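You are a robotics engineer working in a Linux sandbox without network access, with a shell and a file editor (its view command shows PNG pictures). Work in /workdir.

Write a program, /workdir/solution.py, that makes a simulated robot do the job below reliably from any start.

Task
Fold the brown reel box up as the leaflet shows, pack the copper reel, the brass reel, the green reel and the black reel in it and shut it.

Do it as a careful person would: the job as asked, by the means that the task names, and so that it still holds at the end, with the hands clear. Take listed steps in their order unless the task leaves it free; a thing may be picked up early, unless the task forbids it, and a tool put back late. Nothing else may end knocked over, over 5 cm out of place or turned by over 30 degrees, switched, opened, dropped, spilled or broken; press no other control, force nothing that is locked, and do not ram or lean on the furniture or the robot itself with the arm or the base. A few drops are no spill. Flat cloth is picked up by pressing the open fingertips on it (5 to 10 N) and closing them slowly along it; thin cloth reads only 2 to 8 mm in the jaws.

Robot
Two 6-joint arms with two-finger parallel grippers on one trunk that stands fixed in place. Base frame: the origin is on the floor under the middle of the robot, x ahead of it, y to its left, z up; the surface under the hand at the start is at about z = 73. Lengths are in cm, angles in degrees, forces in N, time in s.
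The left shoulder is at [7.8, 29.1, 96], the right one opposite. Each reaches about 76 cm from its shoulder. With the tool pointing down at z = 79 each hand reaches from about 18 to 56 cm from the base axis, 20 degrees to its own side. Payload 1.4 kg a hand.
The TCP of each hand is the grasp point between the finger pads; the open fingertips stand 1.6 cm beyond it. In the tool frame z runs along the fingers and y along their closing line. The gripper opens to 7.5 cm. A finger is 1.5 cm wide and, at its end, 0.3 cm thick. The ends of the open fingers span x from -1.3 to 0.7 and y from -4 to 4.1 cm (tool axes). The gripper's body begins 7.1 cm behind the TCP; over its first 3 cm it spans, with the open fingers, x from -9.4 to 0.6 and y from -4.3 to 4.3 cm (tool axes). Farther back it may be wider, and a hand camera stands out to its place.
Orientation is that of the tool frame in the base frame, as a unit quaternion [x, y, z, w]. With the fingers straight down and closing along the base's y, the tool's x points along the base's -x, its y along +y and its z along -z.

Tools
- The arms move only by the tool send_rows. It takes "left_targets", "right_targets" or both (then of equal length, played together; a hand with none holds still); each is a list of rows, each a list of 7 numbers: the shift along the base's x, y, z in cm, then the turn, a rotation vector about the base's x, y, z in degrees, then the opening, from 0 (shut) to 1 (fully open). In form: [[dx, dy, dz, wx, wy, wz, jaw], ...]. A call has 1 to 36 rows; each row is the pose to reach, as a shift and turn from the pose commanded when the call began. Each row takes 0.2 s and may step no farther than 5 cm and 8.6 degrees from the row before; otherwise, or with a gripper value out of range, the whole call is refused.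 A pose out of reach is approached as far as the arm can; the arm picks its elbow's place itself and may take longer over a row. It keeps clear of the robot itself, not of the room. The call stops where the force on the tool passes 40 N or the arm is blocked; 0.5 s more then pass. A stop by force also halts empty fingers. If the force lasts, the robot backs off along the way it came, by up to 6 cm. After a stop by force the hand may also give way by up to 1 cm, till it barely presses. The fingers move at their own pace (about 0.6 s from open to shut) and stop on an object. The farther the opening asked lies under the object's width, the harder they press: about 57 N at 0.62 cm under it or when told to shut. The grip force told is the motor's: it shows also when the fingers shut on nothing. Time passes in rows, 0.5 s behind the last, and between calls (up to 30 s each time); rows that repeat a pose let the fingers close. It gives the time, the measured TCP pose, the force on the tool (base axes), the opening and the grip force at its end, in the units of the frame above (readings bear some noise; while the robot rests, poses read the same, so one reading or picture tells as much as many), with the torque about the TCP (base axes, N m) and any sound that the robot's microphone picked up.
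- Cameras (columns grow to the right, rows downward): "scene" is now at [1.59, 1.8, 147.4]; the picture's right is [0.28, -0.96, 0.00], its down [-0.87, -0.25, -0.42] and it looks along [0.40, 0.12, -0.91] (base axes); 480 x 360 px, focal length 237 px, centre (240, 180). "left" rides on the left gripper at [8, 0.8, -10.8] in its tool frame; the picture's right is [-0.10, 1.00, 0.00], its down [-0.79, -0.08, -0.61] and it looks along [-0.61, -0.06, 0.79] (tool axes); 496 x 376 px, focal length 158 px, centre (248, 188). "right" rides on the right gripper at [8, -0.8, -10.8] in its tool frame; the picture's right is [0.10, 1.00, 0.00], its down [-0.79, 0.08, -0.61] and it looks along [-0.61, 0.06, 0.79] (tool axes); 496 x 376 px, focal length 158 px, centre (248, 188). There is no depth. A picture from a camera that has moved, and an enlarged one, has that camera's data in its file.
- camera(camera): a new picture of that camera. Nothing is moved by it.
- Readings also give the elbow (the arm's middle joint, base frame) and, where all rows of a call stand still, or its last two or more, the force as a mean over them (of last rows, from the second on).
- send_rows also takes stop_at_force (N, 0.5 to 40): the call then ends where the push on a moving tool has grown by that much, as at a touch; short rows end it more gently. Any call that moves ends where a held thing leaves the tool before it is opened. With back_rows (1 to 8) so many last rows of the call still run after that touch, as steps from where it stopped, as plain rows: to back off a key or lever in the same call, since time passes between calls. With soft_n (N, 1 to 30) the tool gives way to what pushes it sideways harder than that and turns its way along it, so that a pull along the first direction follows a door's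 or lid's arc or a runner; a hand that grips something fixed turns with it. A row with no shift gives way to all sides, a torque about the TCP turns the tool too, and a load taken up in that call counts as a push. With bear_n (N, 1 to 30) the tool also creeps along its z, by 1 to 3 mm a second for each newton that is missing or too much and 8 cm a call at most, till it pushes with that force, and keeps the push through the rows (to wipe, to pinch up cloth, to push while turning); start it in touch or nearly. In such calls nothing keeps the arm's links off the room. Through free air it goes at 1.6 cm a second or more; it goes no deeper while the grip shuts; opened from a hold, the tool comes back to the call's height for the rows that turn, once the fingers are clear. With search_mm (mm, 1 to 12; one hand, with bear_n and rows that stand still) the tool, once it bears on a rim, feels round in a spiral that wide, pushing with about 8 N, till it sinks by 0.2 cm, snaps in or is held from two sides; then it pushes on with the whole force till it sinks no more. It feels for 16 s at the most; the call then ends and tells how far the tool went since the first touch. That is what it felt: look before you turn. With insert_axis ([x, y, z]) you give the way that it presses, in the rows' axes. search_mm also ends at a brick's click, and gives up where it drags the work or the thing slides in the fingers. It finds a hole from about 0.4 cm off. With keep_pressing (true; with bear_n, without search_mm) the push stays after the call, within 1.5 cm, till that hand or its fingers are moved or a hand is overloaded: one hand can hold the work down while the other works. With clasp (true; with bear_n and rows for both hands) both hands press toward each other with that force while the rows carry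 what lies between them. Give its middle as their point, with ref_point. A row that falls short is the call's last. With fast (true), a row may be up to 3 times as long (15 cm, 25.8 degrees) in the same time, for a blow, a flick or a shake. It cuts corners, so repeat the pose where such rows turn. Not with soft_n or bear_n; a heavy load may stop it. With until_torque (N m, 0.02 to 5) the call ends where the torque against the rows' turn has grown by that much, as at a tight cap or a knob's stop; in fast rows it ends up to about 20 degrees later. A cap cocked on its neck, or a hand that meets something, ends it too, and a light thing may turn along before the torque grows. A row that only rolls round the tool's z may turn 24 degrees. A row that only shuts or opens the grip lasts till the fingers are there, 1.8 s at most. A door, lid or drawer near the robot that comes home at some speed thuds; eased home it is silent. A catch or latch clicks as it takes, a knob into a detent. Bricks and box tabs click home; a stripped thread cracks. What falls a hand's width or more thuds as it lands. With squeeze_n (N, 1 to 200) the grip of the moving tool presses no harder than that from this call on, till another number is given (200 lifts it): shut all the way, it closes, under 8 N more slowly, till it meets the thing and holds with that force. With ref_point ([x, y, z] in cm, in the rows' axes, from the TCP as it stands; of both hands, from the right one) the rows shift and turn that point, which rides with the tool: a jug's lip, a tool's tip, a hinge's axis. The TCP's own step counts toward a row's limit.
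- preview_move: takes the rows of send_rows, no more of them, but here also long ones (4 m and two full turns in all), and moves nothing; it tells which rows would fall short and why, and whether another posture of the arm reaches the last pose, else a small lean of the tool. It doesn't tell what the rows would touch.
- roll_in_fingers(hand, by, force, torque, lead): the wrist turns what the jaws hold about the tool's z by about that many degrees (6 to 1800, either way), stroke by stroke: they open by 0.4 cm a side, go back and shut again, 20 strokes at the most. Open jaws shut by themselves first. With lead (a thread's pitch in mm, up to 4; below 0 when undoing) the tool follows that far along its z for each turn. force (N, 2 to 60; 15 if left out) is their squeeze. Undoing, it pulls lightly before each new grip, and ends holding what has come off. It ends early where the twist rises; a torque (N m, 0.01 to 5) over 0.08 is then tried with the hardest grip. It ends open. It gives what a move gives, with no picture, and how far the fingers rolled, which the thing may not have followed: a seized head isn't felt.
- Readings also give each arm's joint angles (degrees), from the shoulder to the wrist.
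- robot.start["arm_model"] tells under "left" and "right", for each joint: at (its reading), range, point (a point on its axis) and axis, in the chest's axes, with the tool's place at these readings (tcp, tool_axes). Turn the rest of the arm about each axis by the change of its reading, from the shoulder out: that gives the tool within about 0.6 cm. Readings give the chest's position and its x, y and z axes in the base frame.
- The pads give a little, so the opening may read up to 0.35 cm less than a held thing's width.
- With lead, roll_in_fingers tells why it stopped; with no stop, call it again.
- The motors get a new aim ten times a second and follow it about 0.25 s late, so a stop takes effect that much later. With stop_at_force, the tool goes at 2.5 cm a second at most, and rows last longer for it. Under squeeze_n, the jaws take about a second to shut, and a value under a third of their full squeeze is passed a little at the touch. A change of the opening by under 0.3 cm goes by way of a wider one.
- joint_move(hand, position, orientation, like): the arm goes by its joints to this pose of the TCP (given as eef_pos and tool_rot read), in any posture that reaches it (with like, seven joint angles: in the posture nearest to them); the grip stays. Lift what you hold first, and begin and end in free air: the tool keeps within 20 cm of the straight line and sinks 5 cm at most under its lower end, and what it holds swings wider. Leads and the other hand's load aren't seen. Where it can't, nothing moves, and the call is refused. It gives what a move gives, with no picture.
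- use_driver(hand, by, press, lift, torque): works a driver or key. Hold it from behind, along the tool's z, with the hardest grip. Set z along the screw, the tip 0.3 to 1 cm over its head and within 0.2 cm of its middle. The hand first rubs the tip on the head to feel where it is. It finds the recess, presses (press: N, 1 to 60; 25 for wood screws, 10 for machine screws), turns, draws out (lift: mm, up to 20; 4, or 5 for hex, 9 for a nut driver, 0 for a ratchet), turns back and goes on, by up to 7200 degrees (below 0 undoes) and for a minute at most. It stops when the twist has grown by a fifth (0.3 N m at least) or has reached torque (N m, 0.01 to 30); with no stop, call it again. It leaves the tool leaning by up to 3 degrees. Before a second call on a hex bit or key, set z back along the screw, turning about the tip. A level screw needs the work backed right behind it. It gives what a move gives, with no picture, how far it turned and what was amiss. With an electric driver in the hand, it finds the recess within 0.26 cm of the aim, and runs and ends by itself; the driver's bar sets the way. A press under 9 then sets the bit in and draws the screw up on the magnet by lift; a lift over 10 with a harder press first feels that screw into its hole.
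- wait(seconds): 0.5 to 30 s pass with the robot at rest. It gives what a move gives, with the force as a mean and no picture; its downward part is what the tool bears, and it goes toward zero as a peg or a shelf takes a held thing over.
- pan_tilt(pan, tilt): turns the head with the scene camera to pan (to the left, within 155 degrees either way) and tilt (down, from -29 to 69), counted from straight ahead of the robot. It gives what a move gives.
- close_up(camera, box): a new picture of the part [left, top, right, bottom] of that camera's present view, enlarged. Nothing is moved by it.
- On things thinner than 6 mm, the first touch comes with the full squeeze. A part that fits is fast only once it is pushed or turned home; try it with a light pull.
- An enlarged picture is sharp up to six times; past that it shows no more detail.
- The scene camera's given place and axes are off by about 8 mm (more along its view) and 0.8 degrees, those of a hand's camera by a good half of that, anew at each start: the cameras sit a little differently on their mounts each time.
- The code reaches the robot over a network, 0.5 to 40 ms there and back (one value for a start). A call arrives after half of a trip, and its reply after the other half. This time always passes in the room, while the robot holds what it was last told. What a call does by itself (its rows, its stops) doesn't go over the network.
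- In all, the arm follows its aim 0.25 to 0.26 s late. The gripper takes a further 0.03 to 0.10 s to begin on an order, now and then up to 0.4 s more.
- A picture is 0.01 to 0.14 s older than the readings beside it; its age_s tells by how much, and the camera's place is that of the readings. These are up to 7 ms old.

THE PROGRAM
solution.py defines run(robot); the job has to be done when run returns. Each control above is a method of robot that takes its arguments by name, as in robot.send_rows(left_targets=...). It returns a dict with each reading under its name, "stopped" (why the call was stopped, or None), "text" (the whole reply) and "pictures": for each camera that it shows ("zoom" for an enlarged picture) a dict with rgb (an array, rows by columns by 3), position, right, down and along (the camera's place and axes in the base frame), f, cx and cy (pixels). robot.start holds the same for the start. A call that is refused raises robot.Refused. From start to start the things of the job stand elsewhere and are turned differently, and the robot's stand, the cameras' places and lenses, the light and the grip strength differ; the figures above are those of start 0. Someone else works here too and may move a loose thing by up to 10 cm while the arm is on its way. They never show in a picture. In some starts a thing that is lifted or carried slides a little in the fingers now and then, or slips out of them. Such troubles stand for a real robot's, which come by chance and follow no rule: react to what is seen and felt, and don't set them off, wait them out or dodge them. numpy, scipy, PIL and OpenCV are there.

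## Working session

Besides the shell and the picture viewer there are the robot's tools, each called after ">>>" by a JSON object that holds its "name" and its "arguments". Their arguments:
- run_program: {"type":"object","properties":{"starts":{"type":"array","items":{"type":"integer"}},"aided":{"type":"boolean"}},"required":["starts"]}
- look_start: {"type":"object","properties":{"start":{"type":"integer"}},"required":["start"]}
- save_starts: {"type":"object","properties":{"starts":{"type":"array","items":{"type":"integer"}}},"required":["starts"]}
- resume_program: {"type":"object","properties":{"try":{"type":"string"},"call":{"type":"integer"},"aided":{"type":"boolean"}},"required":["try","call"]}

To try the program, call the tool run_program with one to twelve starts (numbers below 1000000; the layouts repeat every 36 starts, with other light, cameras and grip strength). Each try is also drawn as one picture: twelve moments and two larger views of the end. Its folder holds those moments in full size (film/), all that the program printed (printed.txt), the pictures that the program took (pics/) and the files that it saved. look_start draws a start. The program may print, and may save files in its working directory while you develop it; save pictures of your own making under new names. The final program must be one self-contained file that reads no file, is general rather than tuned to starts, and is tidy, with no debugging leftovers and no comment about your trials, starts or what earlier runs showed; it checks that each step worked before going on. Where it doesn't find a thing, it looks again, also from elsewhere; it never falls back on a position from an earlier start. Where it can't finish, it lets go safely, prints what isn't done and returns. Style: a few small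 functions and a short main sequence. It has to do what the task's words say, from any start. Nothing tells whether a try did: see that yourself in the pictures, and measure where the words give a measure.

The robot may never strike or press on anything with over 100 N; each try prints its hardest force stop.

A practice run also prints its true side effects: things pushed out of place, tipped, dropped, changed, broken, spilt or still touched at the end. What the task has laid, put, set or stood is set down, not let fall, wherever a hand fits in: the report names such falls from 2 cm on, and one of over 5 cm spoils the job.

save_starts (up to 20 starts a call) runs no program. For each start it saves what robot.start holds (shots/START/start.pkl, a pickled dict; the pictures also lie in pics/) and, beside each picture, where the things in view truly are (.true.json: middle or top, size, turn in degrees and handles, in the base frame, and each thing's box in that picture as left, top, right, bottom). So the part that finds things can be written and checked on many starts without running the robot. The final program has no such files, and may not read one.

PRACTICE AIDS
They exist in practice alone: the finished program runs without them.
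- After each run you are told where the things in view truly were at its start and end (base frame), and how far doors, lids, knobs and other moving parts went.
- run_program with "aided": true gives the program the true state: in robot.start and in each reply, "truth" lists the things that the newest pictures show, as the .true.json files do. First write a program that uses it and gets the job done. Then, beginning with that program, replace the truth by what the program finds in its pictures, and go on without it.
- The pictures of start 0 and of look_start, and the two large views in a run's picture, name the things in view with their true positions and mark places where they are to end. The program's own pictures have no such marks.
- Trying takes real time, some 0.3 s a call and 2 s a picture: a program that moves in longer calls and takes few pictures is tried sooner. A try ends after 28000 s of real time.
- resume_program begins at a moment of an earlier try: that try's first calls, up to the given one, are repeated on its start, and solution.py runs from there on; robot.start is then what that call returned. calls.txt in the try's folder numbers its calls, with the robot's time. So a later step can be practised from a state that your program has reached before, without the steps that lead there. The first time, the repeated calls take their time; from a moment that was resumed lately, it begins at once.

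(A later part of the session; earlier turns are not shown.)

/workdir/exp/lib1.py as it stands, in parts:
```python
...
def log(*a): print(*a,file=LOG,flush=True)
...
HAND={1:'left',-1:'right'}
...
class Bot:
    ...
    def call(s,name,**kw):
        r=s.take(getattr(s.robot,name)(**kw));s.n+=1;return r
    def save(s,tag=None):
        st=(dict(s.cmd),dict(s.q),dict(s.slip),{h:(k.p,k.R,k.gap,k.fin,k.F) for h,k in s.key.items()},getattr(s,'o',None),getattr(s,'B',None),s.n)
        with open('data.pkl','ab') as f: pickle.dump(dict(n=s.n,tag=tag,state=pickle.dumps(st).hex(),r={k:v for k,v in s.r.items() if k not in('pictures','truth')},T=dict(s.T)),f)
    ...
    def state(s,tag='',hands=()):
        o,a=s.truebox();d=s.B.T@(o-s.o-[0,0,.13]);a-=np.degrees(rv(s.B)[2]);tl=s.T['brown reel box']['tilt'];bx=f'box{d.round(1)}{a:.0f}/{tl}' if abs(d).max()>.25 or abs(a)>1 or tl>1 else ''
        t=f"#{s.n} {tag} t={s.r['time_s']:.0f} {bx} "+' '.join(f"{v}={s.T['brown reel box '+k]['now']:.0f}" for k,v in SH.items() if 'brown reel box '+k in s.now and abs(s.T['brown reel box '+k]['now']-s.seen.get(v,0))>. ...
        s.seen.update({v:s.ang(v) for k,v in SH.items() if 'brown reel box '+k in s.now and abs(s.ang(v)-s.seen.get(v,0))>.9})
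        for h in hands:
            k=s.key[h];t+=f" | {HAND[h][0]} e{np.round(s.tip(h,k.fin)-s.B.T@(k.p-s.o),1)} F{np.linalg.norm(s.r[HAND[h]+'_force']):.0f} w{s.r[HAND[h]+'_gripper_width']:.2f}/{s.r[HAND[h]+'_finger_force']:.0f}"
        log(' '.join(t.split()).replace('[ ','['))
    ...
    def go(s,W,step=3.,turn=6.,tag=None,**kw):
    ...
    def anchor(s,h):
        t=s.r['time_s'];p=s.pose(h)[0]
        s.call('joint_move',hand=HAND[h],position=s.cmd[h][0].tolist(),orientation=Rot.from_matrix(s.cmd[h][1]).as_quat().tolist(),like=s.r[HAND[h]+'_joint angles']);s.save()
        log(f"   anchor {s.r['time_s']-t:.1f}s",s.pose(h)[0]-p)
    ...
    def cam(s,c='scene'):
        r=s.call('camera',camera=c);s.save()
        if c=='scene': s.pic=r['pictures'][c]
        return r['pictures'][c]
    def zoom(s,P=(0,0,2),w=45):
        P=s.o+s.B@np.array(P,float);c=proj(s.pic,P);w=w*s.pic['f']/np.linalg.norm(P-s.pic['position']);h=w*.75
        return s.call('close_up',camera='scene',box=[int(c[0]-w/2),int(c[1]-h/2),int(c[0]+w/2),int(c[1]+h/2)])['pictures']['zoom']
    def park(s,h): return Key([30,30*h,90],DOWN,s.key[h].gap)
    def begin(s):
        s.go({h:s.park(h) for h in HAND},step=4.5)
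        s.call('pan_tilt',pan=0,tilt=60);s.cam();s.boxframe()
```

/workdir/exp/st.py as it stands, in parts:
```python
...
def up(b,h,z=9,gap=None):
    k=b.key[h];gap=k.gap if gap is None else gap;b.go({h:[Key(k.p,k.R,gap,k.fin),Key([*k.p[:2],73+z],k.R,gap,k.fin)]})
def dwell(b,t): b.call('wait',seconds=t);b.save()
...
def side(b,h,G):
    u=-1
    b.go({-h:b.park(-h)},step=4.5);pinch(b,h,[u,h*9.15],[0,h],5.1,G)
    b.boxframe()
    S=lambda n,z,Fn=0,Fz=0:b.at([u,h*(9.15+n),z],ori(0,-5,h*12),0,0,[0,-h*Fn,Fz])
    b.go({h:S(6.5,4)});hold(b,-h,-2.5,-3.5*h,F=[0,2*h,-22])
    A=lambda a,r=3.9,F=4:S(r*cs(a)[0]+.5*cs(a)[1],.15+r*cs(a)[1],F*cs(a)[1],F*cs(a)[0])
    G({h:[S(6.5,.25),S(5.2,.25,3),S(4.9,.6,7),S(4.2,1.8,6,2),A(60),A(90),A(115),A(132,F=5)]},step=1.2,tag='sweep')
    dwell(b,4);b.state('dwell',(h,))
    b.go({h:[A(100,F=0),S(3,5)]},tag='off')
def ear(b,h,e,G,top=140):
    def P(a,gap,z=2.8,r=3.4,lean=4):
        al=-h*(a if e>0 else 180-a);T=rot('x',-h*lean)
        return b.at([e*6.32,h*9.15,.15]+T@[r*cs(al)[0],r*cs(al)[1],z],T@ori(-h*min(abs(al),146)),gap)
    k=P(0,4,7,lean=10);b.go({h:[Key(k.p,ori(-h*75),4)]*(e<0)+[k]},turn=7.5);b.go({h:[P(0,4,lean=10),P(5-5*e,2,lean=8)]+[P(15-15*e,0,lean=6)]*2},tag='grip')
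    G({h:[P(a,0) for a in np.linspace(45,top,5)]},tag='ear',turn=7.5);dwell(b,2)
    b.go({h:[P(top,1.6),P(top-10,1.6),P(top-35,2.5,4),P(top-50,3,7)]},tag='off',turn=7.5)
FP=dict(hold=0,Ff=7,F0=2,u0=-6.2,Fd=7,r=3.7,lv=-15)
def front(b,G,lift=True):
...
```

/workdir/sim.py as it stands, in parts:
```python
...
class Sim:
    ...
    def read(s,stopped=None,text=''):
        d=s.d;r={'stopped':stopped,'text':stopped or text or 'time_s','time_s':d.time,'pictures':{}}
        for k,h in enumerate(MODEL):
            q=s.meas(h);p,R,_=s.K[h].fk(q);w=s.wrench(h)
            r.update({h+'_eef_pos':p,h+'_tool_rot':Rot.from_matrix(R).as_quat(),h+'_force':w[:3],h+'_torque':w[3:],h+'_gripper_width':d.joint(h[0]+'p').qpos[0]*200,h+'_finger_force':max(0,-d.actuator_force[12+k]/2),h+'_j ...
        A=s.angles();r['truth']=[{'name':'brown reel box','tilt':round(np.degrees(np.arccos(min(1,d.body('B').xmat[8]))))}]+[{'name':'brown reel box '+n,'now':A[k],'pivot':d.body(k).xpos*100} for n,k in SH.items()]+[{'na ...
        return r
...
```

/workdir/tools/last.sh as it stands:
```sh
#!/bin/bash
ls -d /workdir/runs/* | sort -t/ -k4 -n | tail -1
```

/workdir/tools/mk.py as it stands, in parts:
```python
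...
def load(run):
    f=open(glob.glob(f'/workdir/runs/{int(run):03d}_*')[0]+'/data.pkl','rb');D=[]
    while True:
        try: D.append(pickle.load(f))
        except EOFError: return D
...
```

```bash
cd /workdir && cat tools/mk.py tools/mont.py tools/cal.py tools/cal2.py exp/e4.py exp/e5.py exp/e6.py exp/e7.py loc/t1.py loc/t2.py loc/t4.py; ls pics runs; nproc
```

```text
# usage: mk.py eN [run call]  -> solution.py (with the library state of that moment embedded for resume)
import sys,glob,pickle
def load(run):
    f=open(glob.glob(f'/workdir/runs/{int(run):03d}_*')[0]+'/data.pkl','rb');D=[]
    while True:
        try: D.append(pickle.load(f))
        except EOFError: return D
if __name__=='__main__':
    st=''
    if len(sys.argv)>2: st=[d for d in load(sys.argv[2]) if d['n']==int(sys.argv[3])][-1]['state']
    open('/workdir/solution.py','w').write(open('/workdir/exp/lib1.py').read()+f'STATE={st!r}\n'+''.join(open(f'/workdir/exp/{e}.py').read() for e in sys.argv[1].split(',')))
import sys,glob,cv2,numpy as np,subprocess,os
# usage: mont.py [run|last] [pattern] [cols] [width] [slice]
a=sys.argv[1:]+[None]*5
run=subprocess.check_output('/workdir/tools/last.sh').decode().strip() if a[0] in(None,'last') else glob.glob(f'/workdir/runs/{int(a[0]):03d}_*')[0]
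fs=[f for f in sorted(glob.glob(run+'/'+(a[1] or 'pics/*.png'))) if '/000_' not in f]
if a[4]: fs=eval('fs[%s]'%a[4]) if ':' in a[4] else [fs[int(i)] for i in a[4].split(',')]
cols=int(a[2] or 3);w=int(a[3] or 480);h=w*3//4
ims=[]
for f in fs:
    im=cv2.resize(cv2.imread(f),(w,h),interpolation=cv2.INTER_CUBIC if w>496 else cv2.INTER_AREA);cv2.putText(im,os.path.basename(f)[:-4],(3,14),0,.45,(0,255,255),1);ims.append(im)
while len(ims)%cols: ims.append(ims[0]*0)
cv2.imwrite('/workdir/pics/m.png',np.vstack([np.hstack(ims[i:i+cols]) for i in range(0,len(ims),cols)]))
import pickle,sys,glob,numpy as np,cv2
from scipy.spatial.transform import Rotation as Rot
from scipy.optimize import least_squares
from scipy.ndimage import map_coordinates
np.set_printoptions(precision=2,suppress=True,linewidth=200)
half=[(-17.3,0),(-17.3,3.2),(-17.6,3.5),(-17.6,6.45),(-17.3,6.85),(-17.3,8.5),(-12.45,8.8),(-11.78,8.8),(-11.78,9.2),(-12.25,9.5),(-12.25,12.97),(-10.3,14),(-6.32,14),(-6.32,14.25),(6.32,14.25),(6.32,14),(10.3,14),(12.25,12.97),(12.25,9.5),(12.65,9.6),(13.15,10.3),(13.95,11.05),(15.5,12.1),(17.3,12.97),(21.8,12.97),(23.5,8.75),(24.05,8.7),(24.05,8.2),(28.45,7),(28.45,0)]
O=np.array(half+[(u,-v) for u,v in half[::-1]])
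P=[];D=[]
for a,b in zip(O[:-1],O[1:]):
    L=np.linalg.norm(b-a)
    if L<1: continue
    n=int(L/.5)
    for t in (np.arange(n)+.5)/n: P.append([*(a+(b-a)*t),.3]);D.append([*(b-a)/L,0])
P=np.array(P);D=np.array(D);N=np.cross([0,0,1],D)
ex=lambda v:Rot.from_rotvec(v).as_matrix()
def fit(p,o,B):
    im=p['rgb'].astype(float);c=(im[...,0]-im[...,2]);br=im.mean(2)
    C0=np.array(p['position']);R0=Rot.from_matrix(np.array([p['right'],p['down'],p['along']]).T).as_matrix()
    W=P@B.T+o;Nw=N@B.T;W[((C0-W)*Nw).sum(1)>0,2]-=.3
    def pr(x,W):
        d=(W-C0-x[:3])@ex(x[3:])@R0;return np.array([p['cx'],p['cy']])+p['f']*d[:,:2]/np.maximum(d[:,2:],.1)
    x=np.zeros(6)
    for rad in (25,12,5,3):
        a=pr(x,W);t=pr(x,W+.1*D@B.T)-a;n=t[:,::-1]*[1,-1];n/=np.linalg.norm(n,axis=1)[:,None]+1e-9;n*=np.sign((n*(pr(x,W+.1*Nw)-a)).sum(1))[:,None]
        s=np.arange(-rad-3,rad+3.1,.5);Q=a[:,None]+n[:,None]*s[:,None]-.5
        v=map_coordinates(c,[Q[...,1],Q[...,0]],order=1,cval=np.nan);bb=map_coordinates(br,[Q[...,1],Q[...,0]],order=1)
        g=np.nan_to_num(v[:,:-4]-v[:,4:])[:,4:-4];k=g.argmax(1);i=np.arange(len(k));ok=(g[i,k]>15)&(bb[i,k+11]>60)
        w=np.maximum(g-.5*g[i,k][:,None],0)*(abs(np.arange(g.shape[1])-k[:,None])<5);m=a+n*((w*s[6:-6]).sum(1)/(w.sum(1)+1e-9))[:,None]
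        r=least_squares(lambda x:np.r_[((pr(x,W[ok])-m[ok])*n[ok]).sum(1),x[:3]*.3,x[3:]*3],x,loss='cauchy',f_scale=rad/6);x=r.x
    cov=np.linalg.inv(r.jac.T@r.jac)
    return C0,R0,C0+x[:3],ex(x[3:])@R0,ok.sum(),np.median(abs(r.fun)),np.sqrt(np.diag(cov))[:3].max()
if __name__=='__main__':
  for run in sys.argv[1:]:
    out=pickle.load(open(glob.glob(f'/workdir/runs/{run}*')[0]+'/cal.pkl','rb'));o,a=out[0][2];o=np.r_[o[:2],73];B=ex([0,0,np.radians(a)]);res=[]
    for e in out:
        C0,R0,C,R,n,md,sd=fit(e[1],o,B);dR=R@R0.T
        if e[0]=='zoom': print('scene',C-C0,np.degrees(Rot.from_matrix(dR).as_rotvec()),n,round(md,2));continue
        p,Rt=e[3];tip=p+Rt@[0,0,1.6];dt=C+dR@(tip-C0)-tip;res.append((e[0],e[2],dt,dR,e[6],e[7],sd))
        print(e[0],np.degrees(e[2]).round().astype(int),'dtip',dt,'rot(tool)',np.degrees(Rt.T@Rot.from_matrix(dR).as_rotvec()).round(1),n,round(md,2),round(sd,2))
    pickle.dump(res,open(f'/tmp/cal{run}.pkl','wb'))
import os,sys,glob;os.chdir('/tmp');exec(open('/workdir/exp/lib1.py').read())
import cv2
run=sys.argv[1];res=pickle.load(open(f'/tmp/cal{run}.pkl','rb'))
out=pickle.load(open(glob.glob(f'/workdir/runs/{run}*')[0]+'/cal.pkl','rb'))
for h in(-1,1):
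    K=Kin(MODEL[HAND[h]]);rows=[r for r in res if r[0]==h][:12]
    for name in('joints+mount',):
        A=[];y=[];W=[]
        for _,q,dt,dR,slip,F,sd in rows:
            p,R,J=K.fk(q);Jd=J*np.r_[[100*np.pi/180]*3,1,1,1][:,None];M=np.kron(np.eye(2),R)
            g=J.T@np.r_[0,0,-1,np.cross(R@[-4,0,-11],[0,0,-1])/100]
            A.append({'tool+z':np.c_[M,[0,0,1,0,0,0]],'joints+mount':np.c_[Jd,M],'joints+mount+grav':np.c_[Jd,M,Jd[:,1:5]*g[1:5]*5]}[name]);y.append(np.r_[dt,np.degrees(rv(dR))]-Jd@(g*[0,1.2,1.5,4,6,0]));W.append(np.r_[1,1,1,.4,.4,.4]/max(sd,.12))
        A=np.vstack(A);y=np.hstack(y);W=np.hstack(W);n=A.shape[1];pr=np.ones(n)*.5
        if n>7: pr[6:12]=2.5
        x=np.linalg.lstsq(np.r_[A*W[:,None],np.diag(pr)],np.r_[y*W,np.zeros(n)],rcond=None)[0]
        print(h,name,x,'res',np.sqrt(((A@x-y).reshape(-1,6)**2).mean(0)))
def run(robot):
    b=Bot(robot);b.begin();out=[('zoom',b.zoom((5,0,0),75),b.truebox(),None)]
    rng=np.random.default_rng(1)
    for h in (-1,1):
        for u,v,z,yaw,lu,lv,gap in [(0,12,6,0,0,0,7.5),(0,12,2,0,0,10,0),(0,12,2,0,0,-15,4),(0,12,3,0,0,35,0),(-10,10,4,0,0,0,0),(-8,0,4,-90,0,0,7.5),(0,0,4,-45,0,15,0),(8,0,4,-90,-15,0,0),(8,8,4,0,-25,0,0),(0,-5,4,0,0,25,0),(-5,0,12,40,0,0,0),(0,12,2,0,0,10,0)]:
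            b.go({h:b.at([u,h*v,z],ori(h*yaw,lu,h*lv),gap),-h:b.park(-h)},step=4.5,turn=7.5)
            p=b.cam(HAND[h]);out.append((h,p,joints(b.r,HAND[h]),b.pose(h),b.r[HAND[h]+'_gripper_width'],b.q[h].copy(),b.slip[h].copy(),b.r[HAND[h]+'_force']))
        for F in [(0,0,-4),(0,0,-25),(0,8,-25),(0,-8,-25)]:
            b.go({h:[b.at([0,h*15.5,0],ori(),0,0,F)]*3},step=1)
            p=b.cam(HAND[h]);out.append((h,p,joints(b.r,HAND[h]),b.pose(h),b.r[HAND[h]+'_gripper_width'],b.q[h].copy(),b.slip[h].copy(),b.r[HAND[h]+'_force']))
        b.go({h:b.at([0,h*15.5,6])})
    pickle.dump(out,open('cal.pkl','wb'))
    b.call('pan_tilt',pan=120,tilt=0);b.cam()
def run(robot):
    b=Bot(robot);up(b,-1)
    side(b,-1,b.go);ear(b,-1,-1,b.go);ear(b,-1,1,b.go);up(b,1);b.anchor(1)
    b.go({h:b.park(h) for h in HAND},step=4.5);b.cam();b.seen={};b.state('end')
    front(b,b.slow);up(b,1)
    b.go({h:b.park(h) for h in HAND},step=4.5);b.seen={};b.state('end');b.zoom()
def run(robot):
    b=Bot(robot);b.begin();h=-1;u=0
    for lu,N,sq,yaw in [(0,26,12,0),(0,26,18,0),(0,14,12,0),(-12,26,12,0),(-25,26,12,0),(10,26,12,0),(0,26,12,10),(0,26,12,-10),(0,26,12,0)]:
        b.boxframe()
        R=lambda lean:rot('x',-h*lean)@ori(yaw,lu,0)
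        M=lambda z,gap,F:b.at([u,h*11.1,z],R(2.6),gap,0,[0,0,-F])
        I=lambda lean,gap,N:b.at([u,h*7.9,.3],R(lean),gap,-h,[0,0,-N])
        b.go({h:M(2,7.4,0)},squeeze_n=sq);b.go({h:[M(.15,7.4,3),M(.15,7.4,N)]},step=1)
        t=f'lu={lu} N={N} sq={sq} yaw={yaw} RS={b.ang("RS")}:'
        for k in [M(.15,6.8,N),M(.15,6.2,N),I(-3,6,25),I(-8,5.8,25)]:
            b.go({h:[k,k]},turn=3);t+=f" {b.ang('RS')}/{b.r['right_gripper_width']}/{b.r['right_finger_force']}"
        t+=' ease'
        for s in (9,7,5,4,3,2):
            if b.ang('RS')<5: break
            b.go({h:[k,k]},squeeze_n=s);t+=f" {b.ang('RS')}/{b.r['right_gripper_width']}/{b.r['right_finger_force']}"
        log(t)
        b.go({h:[I(0,7.4,0),M(2,7.4,0)]})
def run(robot):
    b=Bot(robot);h=1
    S=lambda n,z,Fn=0,Fz=0:b.at([-1,h*(9.15+n),z],ori(0,-5,h*12),0,0,[0,-h*Fn,Fz])
    A=lambda a,r=3.9,F=4:S(r*cs(a)[0]+.5*cs(a)[1],.15+r*cs(a)[1],F*cs(a)[1],F*cs(a)[0])
    for a,F,t in[(132,5,10),(132,5,20),(140,5,1),(140,5,8),(150,6,1)]:
        b.go({h:[A(90,F=0),A(115,F=2),A(a,F=F)]},step=1.2,tag='fold');dwell(b,t);b.state(f'dwell {t}')
        b.go({h:[A(100,F=0),S(3,4)]},tag='off')
import sys,time;sys.path.insert(0,'/workdir');from sim import *
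globals().update(program('st'));t=time.time()
S=Sim((36,0,0));b=Bot(S);b.begin();side(b,-1,b.go);ear(b,-1,-1,b.go);ear(b,-1,1,b.go);print(time.time()-t)
S.sheet('pinch|sweep|ear')
import sys,time;sys.path.insert(0,'/workdir');from sim import *
globals().update(program('st'))
S=Sim((36,0,0),rest=dict(LS=75,RS=72,LF=78,RF=77,LB=75,RB=75));b=Bot(S);b.begin();front(b,b.slow)
S.sheet('pinch2|sweep(4|6|8|9|10|12)$|click3',[(-115,25)])
import sys,time;sys.path.insert(0,'/workdir');from sim import *
from multiprocessing import Pool
globals().update(program('st',quiet=True));F0=dict(FP)
def job(a):
    seed,P=a;FP.update(F0);FP.update(P);r=np.random.default_rng(seed);s=70+seed*.7
    S=Sim((36,0,0),seed,1,dict(LS=s+r.normal(0,1.5),RS=s+r.normal(0,1.5),LF=r.uniform(70,86),RF=r.uniform(70,86),LB=75,RB=75,WT=4,IW=6),r.uniform(.3,.6));b=Bot(S);b.begin();b.go({-1:b.at([-18,-2,10],ori(90))})
    g=[];n=S.note;S.note=lambda t:(g.append(S.gap[0]),n(t))[1]
    front(b,b.go,False);A=S.angles()
    return '.' if S.locked and max(A['LF'],A['RF'])<96 else 'J' if A['IW']>20 else 's',min(g)
with Pool(2) as p:
    for P in eval(sys.argv[1]): R=p.map(job,[(s,P) for s in range(20)]);print(''.join(r[0] for r in R),'gap %.1f'%min(r[1] for r in R),P,flush=True)
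pics:
blank.png
grip.png
leaf.png
m.png
ov0.png
ov1.png
ov2.png
rect.png

runs:
003_start5
004_start5
005_start26
006_start26
007_start11
008_start11
009_start11
010_start11
011_start11
012_start11
013_start11
014_start11
015_start11
016_start11
017_start0
017_start11
017_start3
017_start7
018_start0
019_start0
020_start0
021_start0
022_start0
023_start0
024_start0
2
```

View /workdir/start0/pics/000_scene.png

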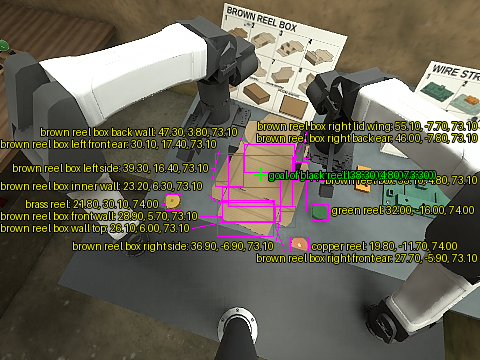

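View /workdir/pics/leaf.png

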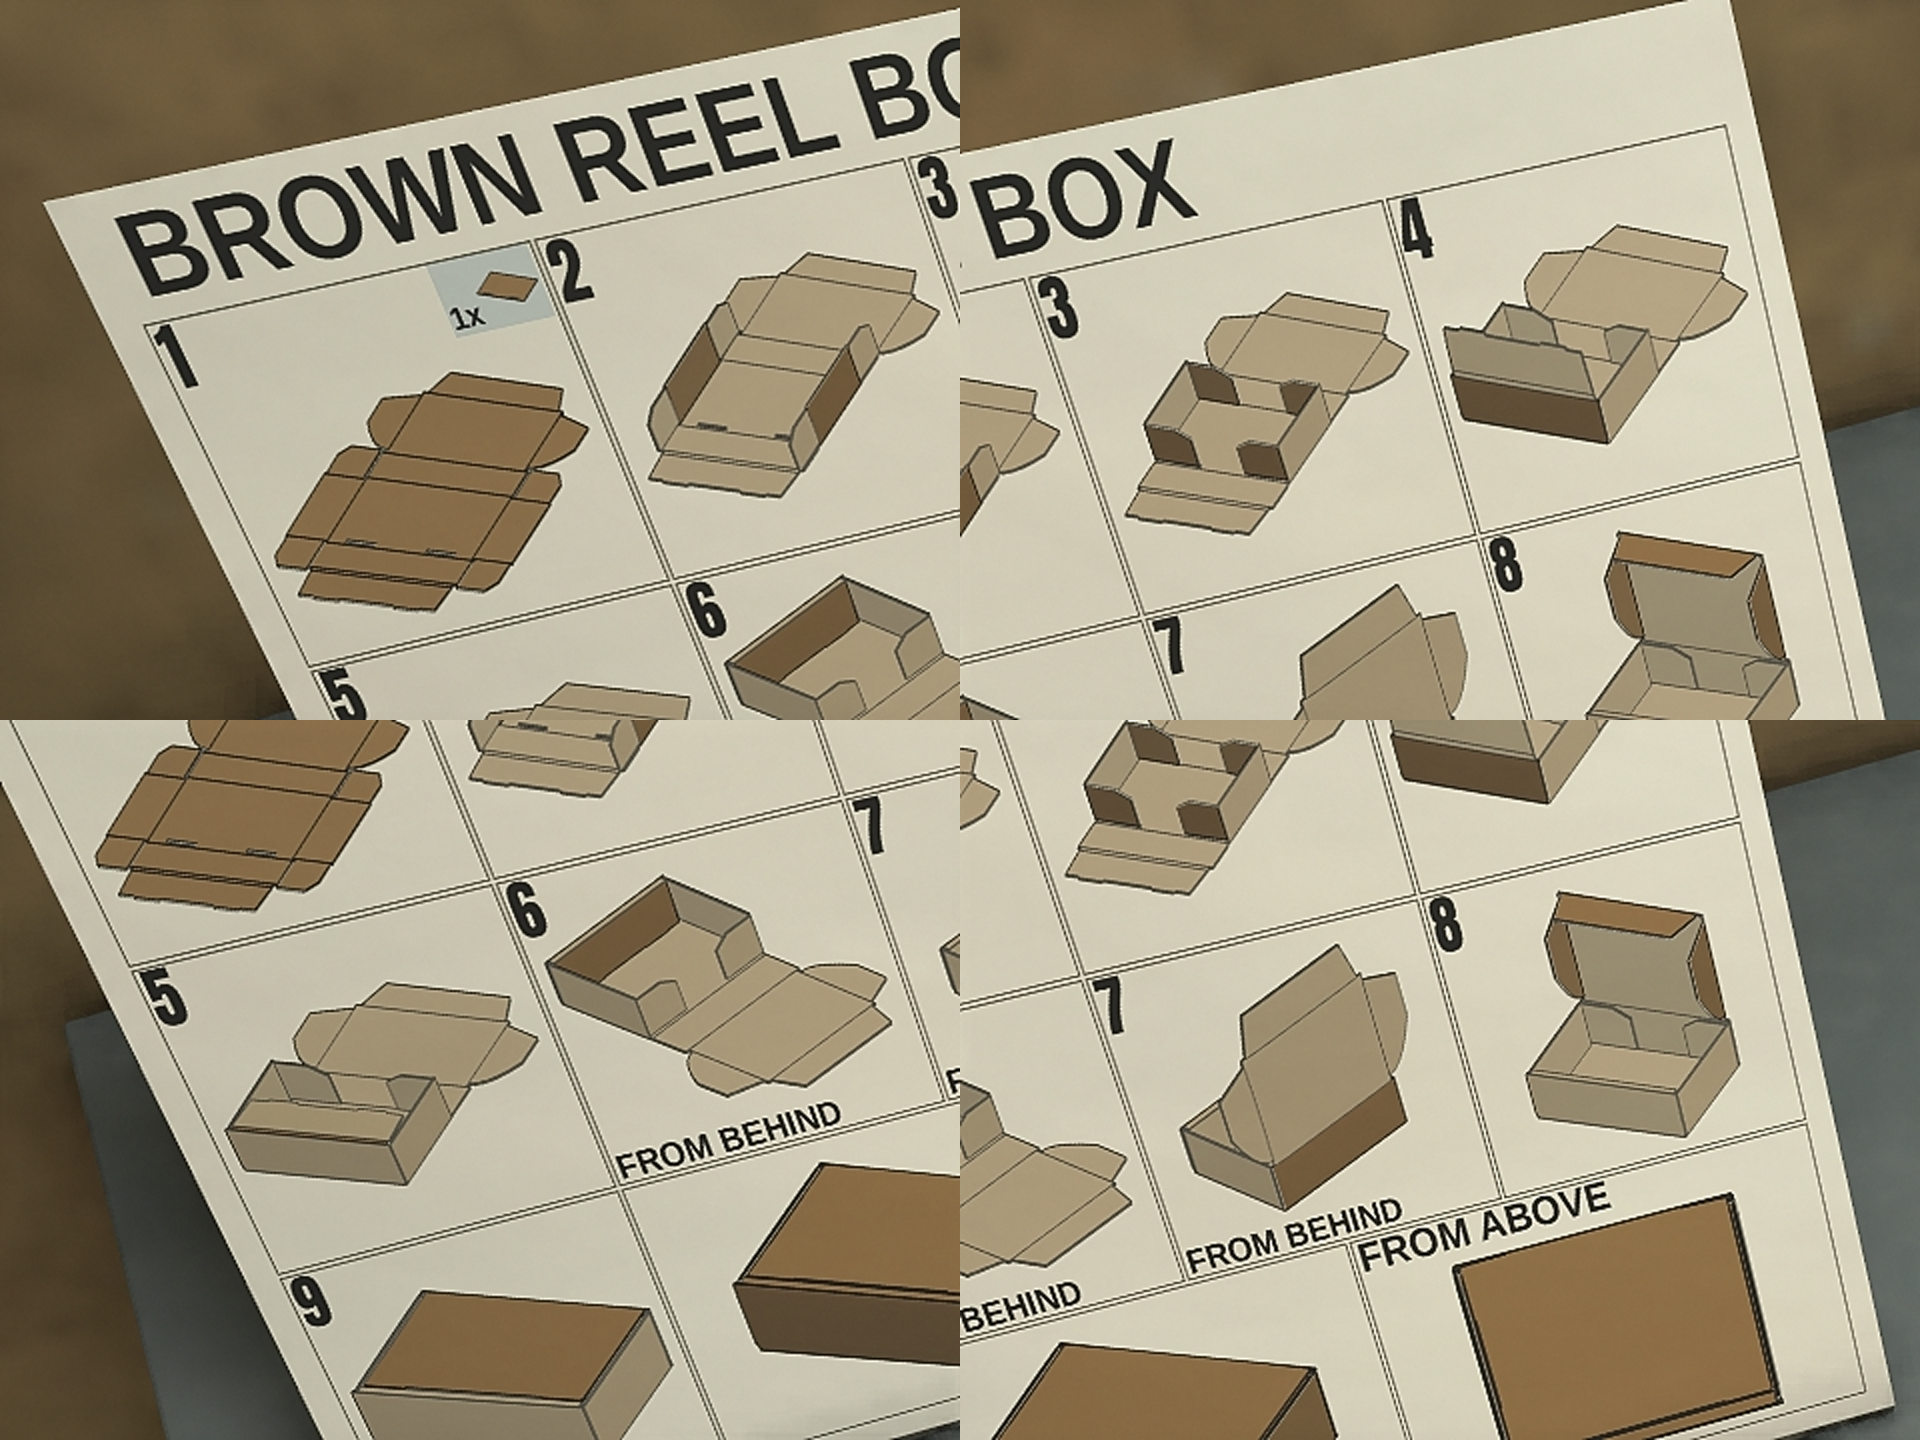

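```bash
cd /workdir && python3 -c "
import json,glob
f=sorted(glob.glob('shots/0/**/*.true.json',recursive=True));print(f)
T=json.load(open([x for x in f if 'scene' in x][0]))
T=T if isinstance(T,list) else T.get('things',T)
for t in T:
    if 'reel' in t['name']: print({k:v for k,v in t.items() if k not in('box',)})
" | cut -c1-420
```

```text
['shots/0/pics/000_left.true.json', 'shots/0/pics/000_right.true.json', 'shots/0/pics/000_scene.true.json']
{'name': 'brown reel box', 'centre': [38.1, 4.8, 73.1], 'size': [18.3, 13.3, 0.3], 'yaw': -96.0, 'tilt': 0, 'foot_top_z': [73.0, 73.3]}
{'name': 'copper reel', 'centre': [19.8, -11.7, 74.0], 'size': [4.8, 4.8, 2.0], 'yaw': -4.0, 'tilt': 0, 'foot_top_z': [73.0, 75.0]}
{'name': 'brown reel box inside', 'top': [38.3, 4.8, 73.3], 'size': [15.6, 9.6], 'yaw': -96.0}
{'name': 'brass reel', 'centre': [21.8, 30.1, 74.0], 'size': [4.8, 4.8, 2.0], 'yaw': -62.0, 'tilt': 0, 'foot_top_z': [73.0, 75.0]}
{'name': 'green reel', 'centre': [32.0, -16.0, 74.0], 'size': [4.8, 4.8, 2.0], 'yaw': -86.0, 'tilt': 0, 'foot_top_z': [73.0, 75.0]}
{'name': 'black reel', 'centre': [53.9, 26.8, 74.0], 'size': [4.8, 4.8, 2.0], 'yaw': -71.0, 'tilt': 0, 'foot_top_z': [73.0, 75.0]}
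{'name': 'brown reel box right side', 'centre': [36.9, -6.9, 73.1], 'moves': 'turns', 'axis': [-0.99, 0.1, 0.0], 'pivot': [37.2, -4.3, 73.1], 'now': 0.0, 'shut_open': [90.0, 0.0]}
{'name': 'brown reel box right front ear', 'centre': [27.7, -5.9, 73.1], 'handles': [[25.5, -5.2, 73.1]], 'moves': 'turns', 'axis': [0.1, 0.99, 0.0], 'pivot': [30.6, -6.3, 73.1], 'now': -0.0, 'shut_open': [90.0, 0.0]}
{'name': 'brown reel box right back ear', 'centre': [46.0, -7.8, 73.1], 'handles': [[48.3, -7.6, 73.1]], 'moves': 'turns', 'axis': [-0.1, -0.99, 0.0], 'pivot': [43.2, -7.6, 73.1], 'now': 0.0, 'shut_open': [90.0, 0.0]}
{'name': 'brown reel box front wall', 'centre': [28.9, 5.7, 73.1], 'moves': 'turns', 'axis': [0.1, 0.99, 0.0], 'pivot': [31.5, 5.5, 73.1], 'now': -0.0, 'shut_open': [90.0, 0.0]}
{'name': 'brown reel box left front ear', 'centre': [30.1, 17.4, 73.1], 'handles': [[27.8, 16.6, 73.1]], 'moves': 'turns', 'axis': [0.1, 0.99, 0.0], 'pivot': [33.0, 17.1, 73.1], 'now': -0.0, 'shut_open': [90.0, 0.0]}
{'name': 'brown reel box wall top', 'centre': [26.1, 6.0, 73.1], 'moves': 'turns', 'axis': [0.1, 0.99, 0.0], 'pivot': [26.4, 6.0, 73.1], 'now': -0.0, 'shut_open': [90.0, 0.0]}
{'name': 'brown reel box inner wall', 'centre': [23.2, 6.3, 73.1], 'handles': [[21.5, 6.5, 73.1]], 'moves': 'turns', 'axis': [0.1, 0.99, 0.0], 'pivot': [25.7, 6.1, 73.1], 'now': -0.0, 'shut_open': [90.0, 0.0]}
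{'name': 'brown reel box left side', 'centre': [39.3, 16.4, 73.1], 'moves': 'turns', 'axis': [0.99, -0.1, 0.0], 'pivot': [39.1, 13.9, 73.1], 'now': 0.0, 'shut_open': [90.0, 0.0]}
{'name': 'brown reel box back wall', 'centre': [47.3, 3.8, 73.1], 'moves': 'turns', 'axis': [-0.1, -0.99, 0.0], 'pivot': [44.7, 4.1, 73.1], 'now': -0.0, 'shut_open': [90.0, 0.0]}
{'name': 'brown reel box right lid wing', 'centre': [55.1, -7.7, 73.1], 'handles': [[56.2, -9.4, 73.1]], 'moves': 'turns', 'axis': [-0.99, 0.1, 0.0], 'pivot': [55.1, -5.7, 73.1], 'now': 0.0, 'shut_open': [90.0, 0.0]}
```

```bash
cd /workdir && python3 - <<'E'
s=open('exp/st.py').read()
s=s.replace("A(115),A(132,F=5)]},step=1.2,tag='sweep')\n    dwell(b,4)","A(115),A(140,F=5)]},step=1.2,tag='sweep')\n    dwell(b,8)")
s=s.replace("FP=dict(hold=0,Ff=7,F0=2,u0=-6.2,","FP=dict(hold=0,Ff=4,F0=0,u0=-7,")
open('exp/st.py','w').write(s)
E
cat > exp/e8.py <<'E'
def run(robot):
    b=Bot(robot);b.begin()
    for h in (1,-1):
        side(b,h,b.go);ear(b,h,-1,b.go);ear(b,h,1,b.go);up(b,-h);b.anchor(-h)
    b.go({h:b.park(h) for h in HAND},step=4.5);b.cam();b.seen={};b.state('end')
    front(b,b.slow);up(b,1);b.anchor(1)
    b.go({h:b.park(h) for h in HAND},step=4.5);b.seen={};b.state('end');b.zoom()
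E
python3 tools/mk.py st,e8
```

```text
(no output)
```

>>> {"name": "run_program", "arguments": {"starts": [0], "aided": true}}

```text
start 0: the program crashed; ended at 67 s after 28 calls; force stops 0; side effects: none; picture: runs/025_start0/film.png
truly, at the start (base frame, cm): brown reel box middle [38.1, 4.8, 73.1], turned -96.0 degrees; copper reel middle [19.8, -11.7, 74.0], turned -4.0 degrees; brown reel box inside top [38.3, 4.8, 73.3], turned -96.0 degrees; brass reel middle [21.8, 30.1, 74.0], turned -62.0 degrees; green reel middle [32.0, -16.0, 74.0], turned -86.0 degrees; black reel middle [53.9, 26.8, 74.0], turned -71.0 degrees; brown reel box right side middle [36.9, -6.9, 73.1], turned to 0.0 degrees (shut 90.0, open 0.0); brown reel box right front ear middle [27.7, -5.9, 73.1], turned to -0.0 degrees (shut 90.0, open 0.0); brown reel box right back ear middle [46.0, -7.8, 73.1], turned to 0.0 degrees (shut 90.0, open 0.0); brown reel box front wall middle [28.9, 5.7, 73.1], turned to -0.0 degrees (shut 90.0, open 0.0); brown reel box left front ear middle [30.1, 17.4, 73.1], turned to -0.0 degrees (shut 90.0, open 0.0); brown reel box wall top middle [26.1, 6.0, 73.1], turned to -0.0 degrees (shut 90.0, open 0.0); brown reel box inner wall middle [23.2, 6.3, 73.1], turned to -0.0 degrees (shut 90.0, open 0.0); brown reel box left side middle [39.3, 16.4, 73.1], turned to 0.0 degrees (shut 90.0, open 0.0); brown reel box back wall middle [47.3, 3.8, 73.1], turned to -0.0 degrees (shut 90.0, open 0.0); brown reel box right lid wing middle [55.1, -7.7, 73.1], turned to 0.0 degrees (shut 90.0, open 0.0)
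truly, at the end (base frame, cm): brown reel box middle [38.2, 5.1, 73.1], turned -96.0 degrees; copper reel middle [19.8, -11.7, 74.0], turned -4.0 degrees; brown reel box inside top [38.3, 5.1, 73.3], turned -96.0 degrees; brass reel middle [21.8, 30.1, 74.0], turned -62.0 degrees; green reel middle [32.0, -16.0, 74.0], turned -86.0 degrees; black reel middle [53.9, 26.8, 74.0], turned -71.0 degrees; brown reel box left back ear middle [45.8, 11.2, 76.2], turned to 76.8 degrees (shut 90.0, open 0.0); brown reel box left side middle [39.2, 14.7, 75.7], turned to 78.6 degrees (shut 90.0, open 0.0); brown reel box back wall middle [47.4, 4.1, 73.2], turned to 0.0 degrees (shut 90.0, open 0.0); brown reel box front wall middle [29.0, 6.1, 73.2], turned to 0.2 degrees (shut 90.0, open 0.0); brown reel box right side middle [36.9, -6.6, 73.2], turned to 0.5 degrees (shut 90.0, open 0.0); brown reel box left front ear middle [32.0, 12.6, 76.2], turned to 77.1 degrees (shut 90.0, open 0.0); brown reel box right front ear middle [27.7, -5.6, 73.2], turned to 0.3 degrees (shut 90.0, open 0.0); brown reel box wall top middle [26.1, 6.4, 73.2], turned to -0.0 degrees (shut 90.0, open 0.0); brown reel box left lid wing middle [57.4, 13.7, 73.2], turned to 0.0 degrees (shut 90.0, open 0.0); brown reel box lid middle [56.0, 3.2, 73.2], turned to -0.0 degrees (shut 90.0, open 0.0)
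truly, parts that move: brown reel box right side turns from 90 (shut) to 0 (open) degrees: 0 at the start, 0 to 0.5 on the way, 0.5 at the end; brown reel box right front ear turns from 90 (shut) to 0 (open) degrees: -0 at the start, -0 to 0.3 on the way, 0.3 at the end; brown reel box right back ear turns from 90 (shut) to 0 (open) degrees: 0 at the start, 0 to 0.4 on the way, 0.4 at the end; brown reel box front wall turns from 90 (shut) to 0 (open) degrees: -0 at the start, -0 to 0.2 on the way, 0.2 at the end; brown reel box left front ear turns from 90 (shut) to 0 (open) degrees: -0 at the start, -4.7 to 139.4 on the way, 77.1 at the end; brown reel box wall top turns from 90 (shut) to 0 (open) degrees: -0 at the start, -0 to -0 on the way, -0 at the end; brown reel box inner wall turns from 90 (shut) to 0 (open) degrees: -0 at the start, -0 to -0 on the way, -0 at the end; brown reel box left side turns from 90 (shut) to 0 (open) degrees: 0 at the start, 0 to 136.9 on the way, 78.6 at the end
Traceback (most recent call last):
  File "solution.py", line 191, in run
    side(b,h,b.go);ear(b,h,-1,b.go);ear(b,h,1,b.go);up(b,-h);b.anchor(-h)
                                                             ~~~~~~~~^^^^
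  File "solution.py", line 125, in anchor
    s.call('joint_move',hand=HAND[h],position=s.cmd[h][0].tolist(),orientation=Rot.from_matrix(s.cmd[h][1]).as_quat().tolist(),like=s.r[HAND[h]+'_joint angles']);s.save()
    ~~~~~~^^^^^^^^^^^^^^^^^^^^^^^^^^^^^^^^^^^^^^^^^^^^^^^^^^^^^^^^^^^^^^^^^^^^^^^^^^^^^^^^^^^^^^^^^^^^^^^^^^^^^^^^^^^^^^^^^^^^^^^^^^^^^^^^^^^^^^^^^^^^^^^^^^^^^^^
  File "solution.py", line 65, in call
    r=s.take(getattr(s.robot,name)(**kw));s.n+=1;return r
             ~~~~~~~~~~~~~~~~~~~~~^^^^^^
Refused: it found no way there; nothing moved
```

```bash
cd /workdir; cut -c1-200 $(tools/last.sh)/log.txt | grep -v anchor
```

```text
#6 squeeze t=8 box[-0. 0.3 -0. ]0/0 | l e[-0.4 0.1 -0.3] F19 w6.50/16
#7 pinch t=11 box[0. 0.3 0. ]-0/0 LS=11 | l e[-0.4 -0.1 -0.2] F19 w4.57/0
#9 off t=13 | l e[-0.1 0.1 -0.1] F2 w7.22/0
#13 hold t=19 | r e[-0.7 -0.6 -0.5] F23 w0.01/43
#14 sweep t=24 LS=136 LF=-3 LB=-3 | l e[-0.2 0.2 0.1] F8 w0.00/40
#15 dwell t=32 LF=-5 LB=-5 | l e[-0.2 0.2 0.1] F6 w0.00/40
#16 off t=33 LS=81 LF=-1 LB=-1 | l e[0.1 0. -0.1] F2 w0.00/40
   !! ik left [  32.    5.  140.   31.   81. -120.] 0.0
   !! ik left [  34.   13.  143.   19.   81. -118.] 0.0
#18 grip t=39 LS=83 LF=34 | l e[-0.1 -0.5 0.1] F2 w0.23/57
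#19 ear t=44 LS=85 LF=139 | l e[0.4 -0.1 -0. ] F1 w0.23/57
#21 off t=49 LS=78 LF=77 | l e[-0.3 -0.1 0. ] F1 w2.99/0
#23 grip t=54 LS=86 | l e[-0.2 0.3 0.2] F5 w0.19/57
#24 ear t=60 LS=87 LB=139 | l e[0.2 0.3 0.4] F2 w0.19/56
#26 off t=65 LS=79 LB=77 | l e[0. 0.2 -0.1] F1 w3.01/0
```

```bash
cd /workdir && python3 - <<'E'
s=open('exp/lib1.py').read()
s=s.replace("""        s.call('joint_move',hand=HAND[h],position=s.cmd[h][0].tolist(),orientation=Rot.from_matrix(s.cmd[h][1]).as_quat().tolist(),like=s.r[HAND[h]+'_joint angles']);s.save()
""","""        try: s.call('joint_move',hand=HAND[h],position=s.cmd[h][0].tolist(),orientation=Rot.from_matrix(s.cmd[h][1]).as_quat().tolist(),like=s.r[HAND[h]+'_joint angles']);s.save()
        except s.robot.Refused as e: log('   ANCHOR refused',e)
""")
open('exp/lib1.py','w').write(s)
E
cat > exp/e8.py <<'E'
def run(robot):
    b=Bot(robot)
    for h in (-1,):
        side(b,h,b.go);ear(b,h,-1,b.go);ear(b,h,1,b.go);up(b,-h)
    b.go({h:b.park(h) for h in HAND},step=4.5);b.cam();b.seen={};b.state('end')
    front(b,b.slow);up(b,1)
    b.go({h:b.park(h) for h in HAND},step=4.5);b.seen={};b.state('end');b.zoom()
E
python3 tools/mk.py st,e8 25 28
```

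```text
Traceback (most recent call last):
  File "/workdir/tools/mk.py", line 10, in <module>
    if len(sys.argv)>2: st=[d for d in load(sys.argv[2]) if d['n']==int(sys.argv[3])][-1]['state']
                           ~~~~~~~~~~~~~~~~~~~~~~~~~~~~~~~~~~~~~~~~~~~~~~~~~~~~~~~~~~^^^^
IndexError: list index out of range
```

>>> {"name": "resume_program", "arguments": {"try": "025_start0", "call": 28, "aided": true}}

```text
refused: call: 1 to 27 in that try
```

```bash
cd /workdir; cut -c1-200 $(tools/last.sh)/log.txt | grep -v anchor
```

```text
#6 squeeze t=8 box[-0. 0.3 -0. ]0/0 | l e[-0.4 0.1 -0.3] F19 w6.50/16
#7 pinch t=11 box[0. 0.3 0. ]-0/0 LS=11 | l e[-0.4 -0.1 -0.2] F19 w4.57/0
#9 off t=13 | l e[-0.1 0.1 -0.1] F2 w7.22/0
#13 hold t=19 | r e[-0.7 -0.6 -0.5] F23 w0.01/43
#14 sweep t=24 LS=136 LF=-3 LB=-3 | l e[-0.2 0.2 0.1] F8 w0.00/40
#15 dwell t=32 LF=-5 LB=-5 | l e[-0.2 0.2 0.1] F6 w0.00/40
#16 off t=33 LS=81 LF=-1 LB=-1 | l e[0.1 0. -0.1] F2 w0.00/40
   !! ik left [  32.    5.  140.   31.   81. -120.] 0.0
   !! ik left [  34.   13.  143.   19.   81. -118.] 0.0
#18 grip t=39 LS=83 LF=34 | l e[-0.1 -0.5 0.1] F2 w0.23/57
#19 ear t=44 LS=85 LF=139 | l e[0.4 -0.1 -0. ] F1 w0.23/57
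#21 off t=49 LS=78 LF=77 | l e[-0.3 -0.1 0. ] F1 w2.99/0
#23 grip t=54 LS=86 | l e[-0.2 0.3 0.2] F5 w0.19/57
#24 ear t=60 LS=87 LB=139 | l e[0.2 0.3 0.4] F2 w0.19/56
#26 off t=65 LS=79 LB=77 | l e[0. 0.2 -0.1] F1 w3.01/0
```

```bash
cd /workdir && python3 tools/mk.py st,e8 25 27
```

```text
(no output)
```

>>> {"name": "resume_program", "arguments": {"try": "025_start0", "call": 27, "aided": true}}

```text
start 0: the program ran to its end; ended at 174 s after 60 calls; force stops 1, the hardest at 40 N; side effects: none; picture: runs/026_start0/film.png
truly, at the start (base frame, cm): brown reel box middle [38.1, 4.8, 73.1], turned -96.0 degrees; copper reel middle [19.8, -11.7, 74.0], turned -4.0 degrees; brown reel box inside top [38.3, 4.8, 73.3], turned -96.0 degrees; brass reel middle [21.8, 30.1, 74.0], turned -62.0 degrees; green reel middle [32.0, -16.0, 74.0], turned -86.0 degrees; black reel middle [53.9, 26.8, 74.0], turned -71.0 degrees; brown reel box right side middle [36.9, -6.9, 73.1], turned to 0.0 degrees (shut 90.0, open 0.0); brown reel box right front ear middle [27.7, -5.9, 73.1], turned to -0.0 degrees (shut 90.0, open 0.0); brown reel box right back ear middle [46.0, -7.8, 73.1], turned to 0.0 degrees (shut 90.0, open 0.0); brown reel box front wall middle [28.9, 5.7, 73.1], turned to -0.0 degrees (shut 90.0, open 0.0); brown reel box left front ear middle [30.1, 17.4, 73.1], turned to -0.0 degrees (shut 90.0, open 0.0); brown reel box wall top middle [26.1, 6.0, 73.1], turned to -0.0 degrees (shut 90.0, open 0.0); brown reel box inner wall middle [23.2, 6.3, 73.1], turned to -0.0 degrees (shut 90.0, open 0.0); brown reel box left side middle [39.3, 16.4, 73.1], turned to 0.0 degrees (shut 90.0, open 0.0); brown reel box back wall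 middle [47.3, 3.8, 73.1], turned to -0.0 degrees (shut 90.0, open 0.0); brown reel box right lid wing middle [55.1, -7.7, 73.1], turned to 0.0 degrees (shut 90.0, open 0.0)
truly, at the end (base frame, cm): brown reel box middle [38.9, 5.1, 73.2], turned -96.0 degrees; copper reel middle [19.8, -11.7, 74.0], turned -4.0 degrees; brown reel box inside top [39.1, 5.1, 73.3], turned -96.0 degrees; brass reel middle [21.8, 30.1, 74.0], turned -62.0 degrees; green reel middle [32.0, -16.0, 74.0], turned -86.0 degrees; black reel middle [53.9, 26.8, 74.0], turned -71.0 degrees; brown reel box left front ear middle [32.7, 12.7, 76.2], turned to 77.0 degrees (shut 90.0, open 0.0); brown reel box left side middle [40.0, 14.7, 75.7], turned to 78.9 degrees (shut 90.0, open 0.0); slide block middle [48.0, -28.5, 73.8], turned 0.0 degrees; wire guide middle [33.5, -52.5, 74.8], turned -90.0 degrees; brown reel box left back ear middle [46.6, 11.2, 76.2], turned to 76.4 degrees (shut 90.0, open 0.0); brown reel box wall top middle [26.9, 6.4, 73.2], turned to -0.2 degrees (shut 90.0, open 0.0); brown reel box front wall middle [29.7, 6.1, 73.2], turned to -0.1 degrees (shut 90.0, open 0.0); brown reel box inner wall middle [24.0, 6.8, 73.2], turned to 0.5 degrees (shut 90.0, open 0.0); brown reel box right front ear middle [28.4, -5.5, 73.2], turned to 0.3 degrees (shut 90.0, open 0.0); brown reel box right side middle [37.6, -6.6, 73.2], turned to 0.4 degrees (shut 90.0, open 0.0)
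truly, parts that move: brown reel box right side turns from 90 (shut) to 0 (open) degrees: 0 at the start, 0 to 0.5 on the way, 0.4 at the end; brown reel box right front ear turns from 90 (shut) to 0 (open) degrees: -0 at the start, -0 to 0.3 on the way, 0.3 at the end; brown reel box right back ear turns from 90 (shut) to 0 (open) degrees: 0 at the start, 0 to 0.4 on the way, 0.3 at the end; brown reel box front wall turns from 90 (shut) to 0 (open) degrees: -0 at the start, -0.5 to 0.2 on the way, -0.1 at the end; brown reel box left front ear turns from 90 (shut) to 0 (open) degrees: -0 at the start, -4.7 to 139.4 on the way, 77 at the end; brown reel box wall top turns from 90 (shut) to 0 (open) degrees: -0 at the start, -0.3 to -0 on the way, -0.2 at the end; brown reel box inner wall turns from 90 (shut) to 0 (open) degrees: -0 at the start, -0 to 0.8 on the way, 0.5 at the end; brown reel box left side turns from 90 (shut) to 0 (open) degrees: 0 at the start, 0 to 136.9 on the way, 78.9 at the end
```

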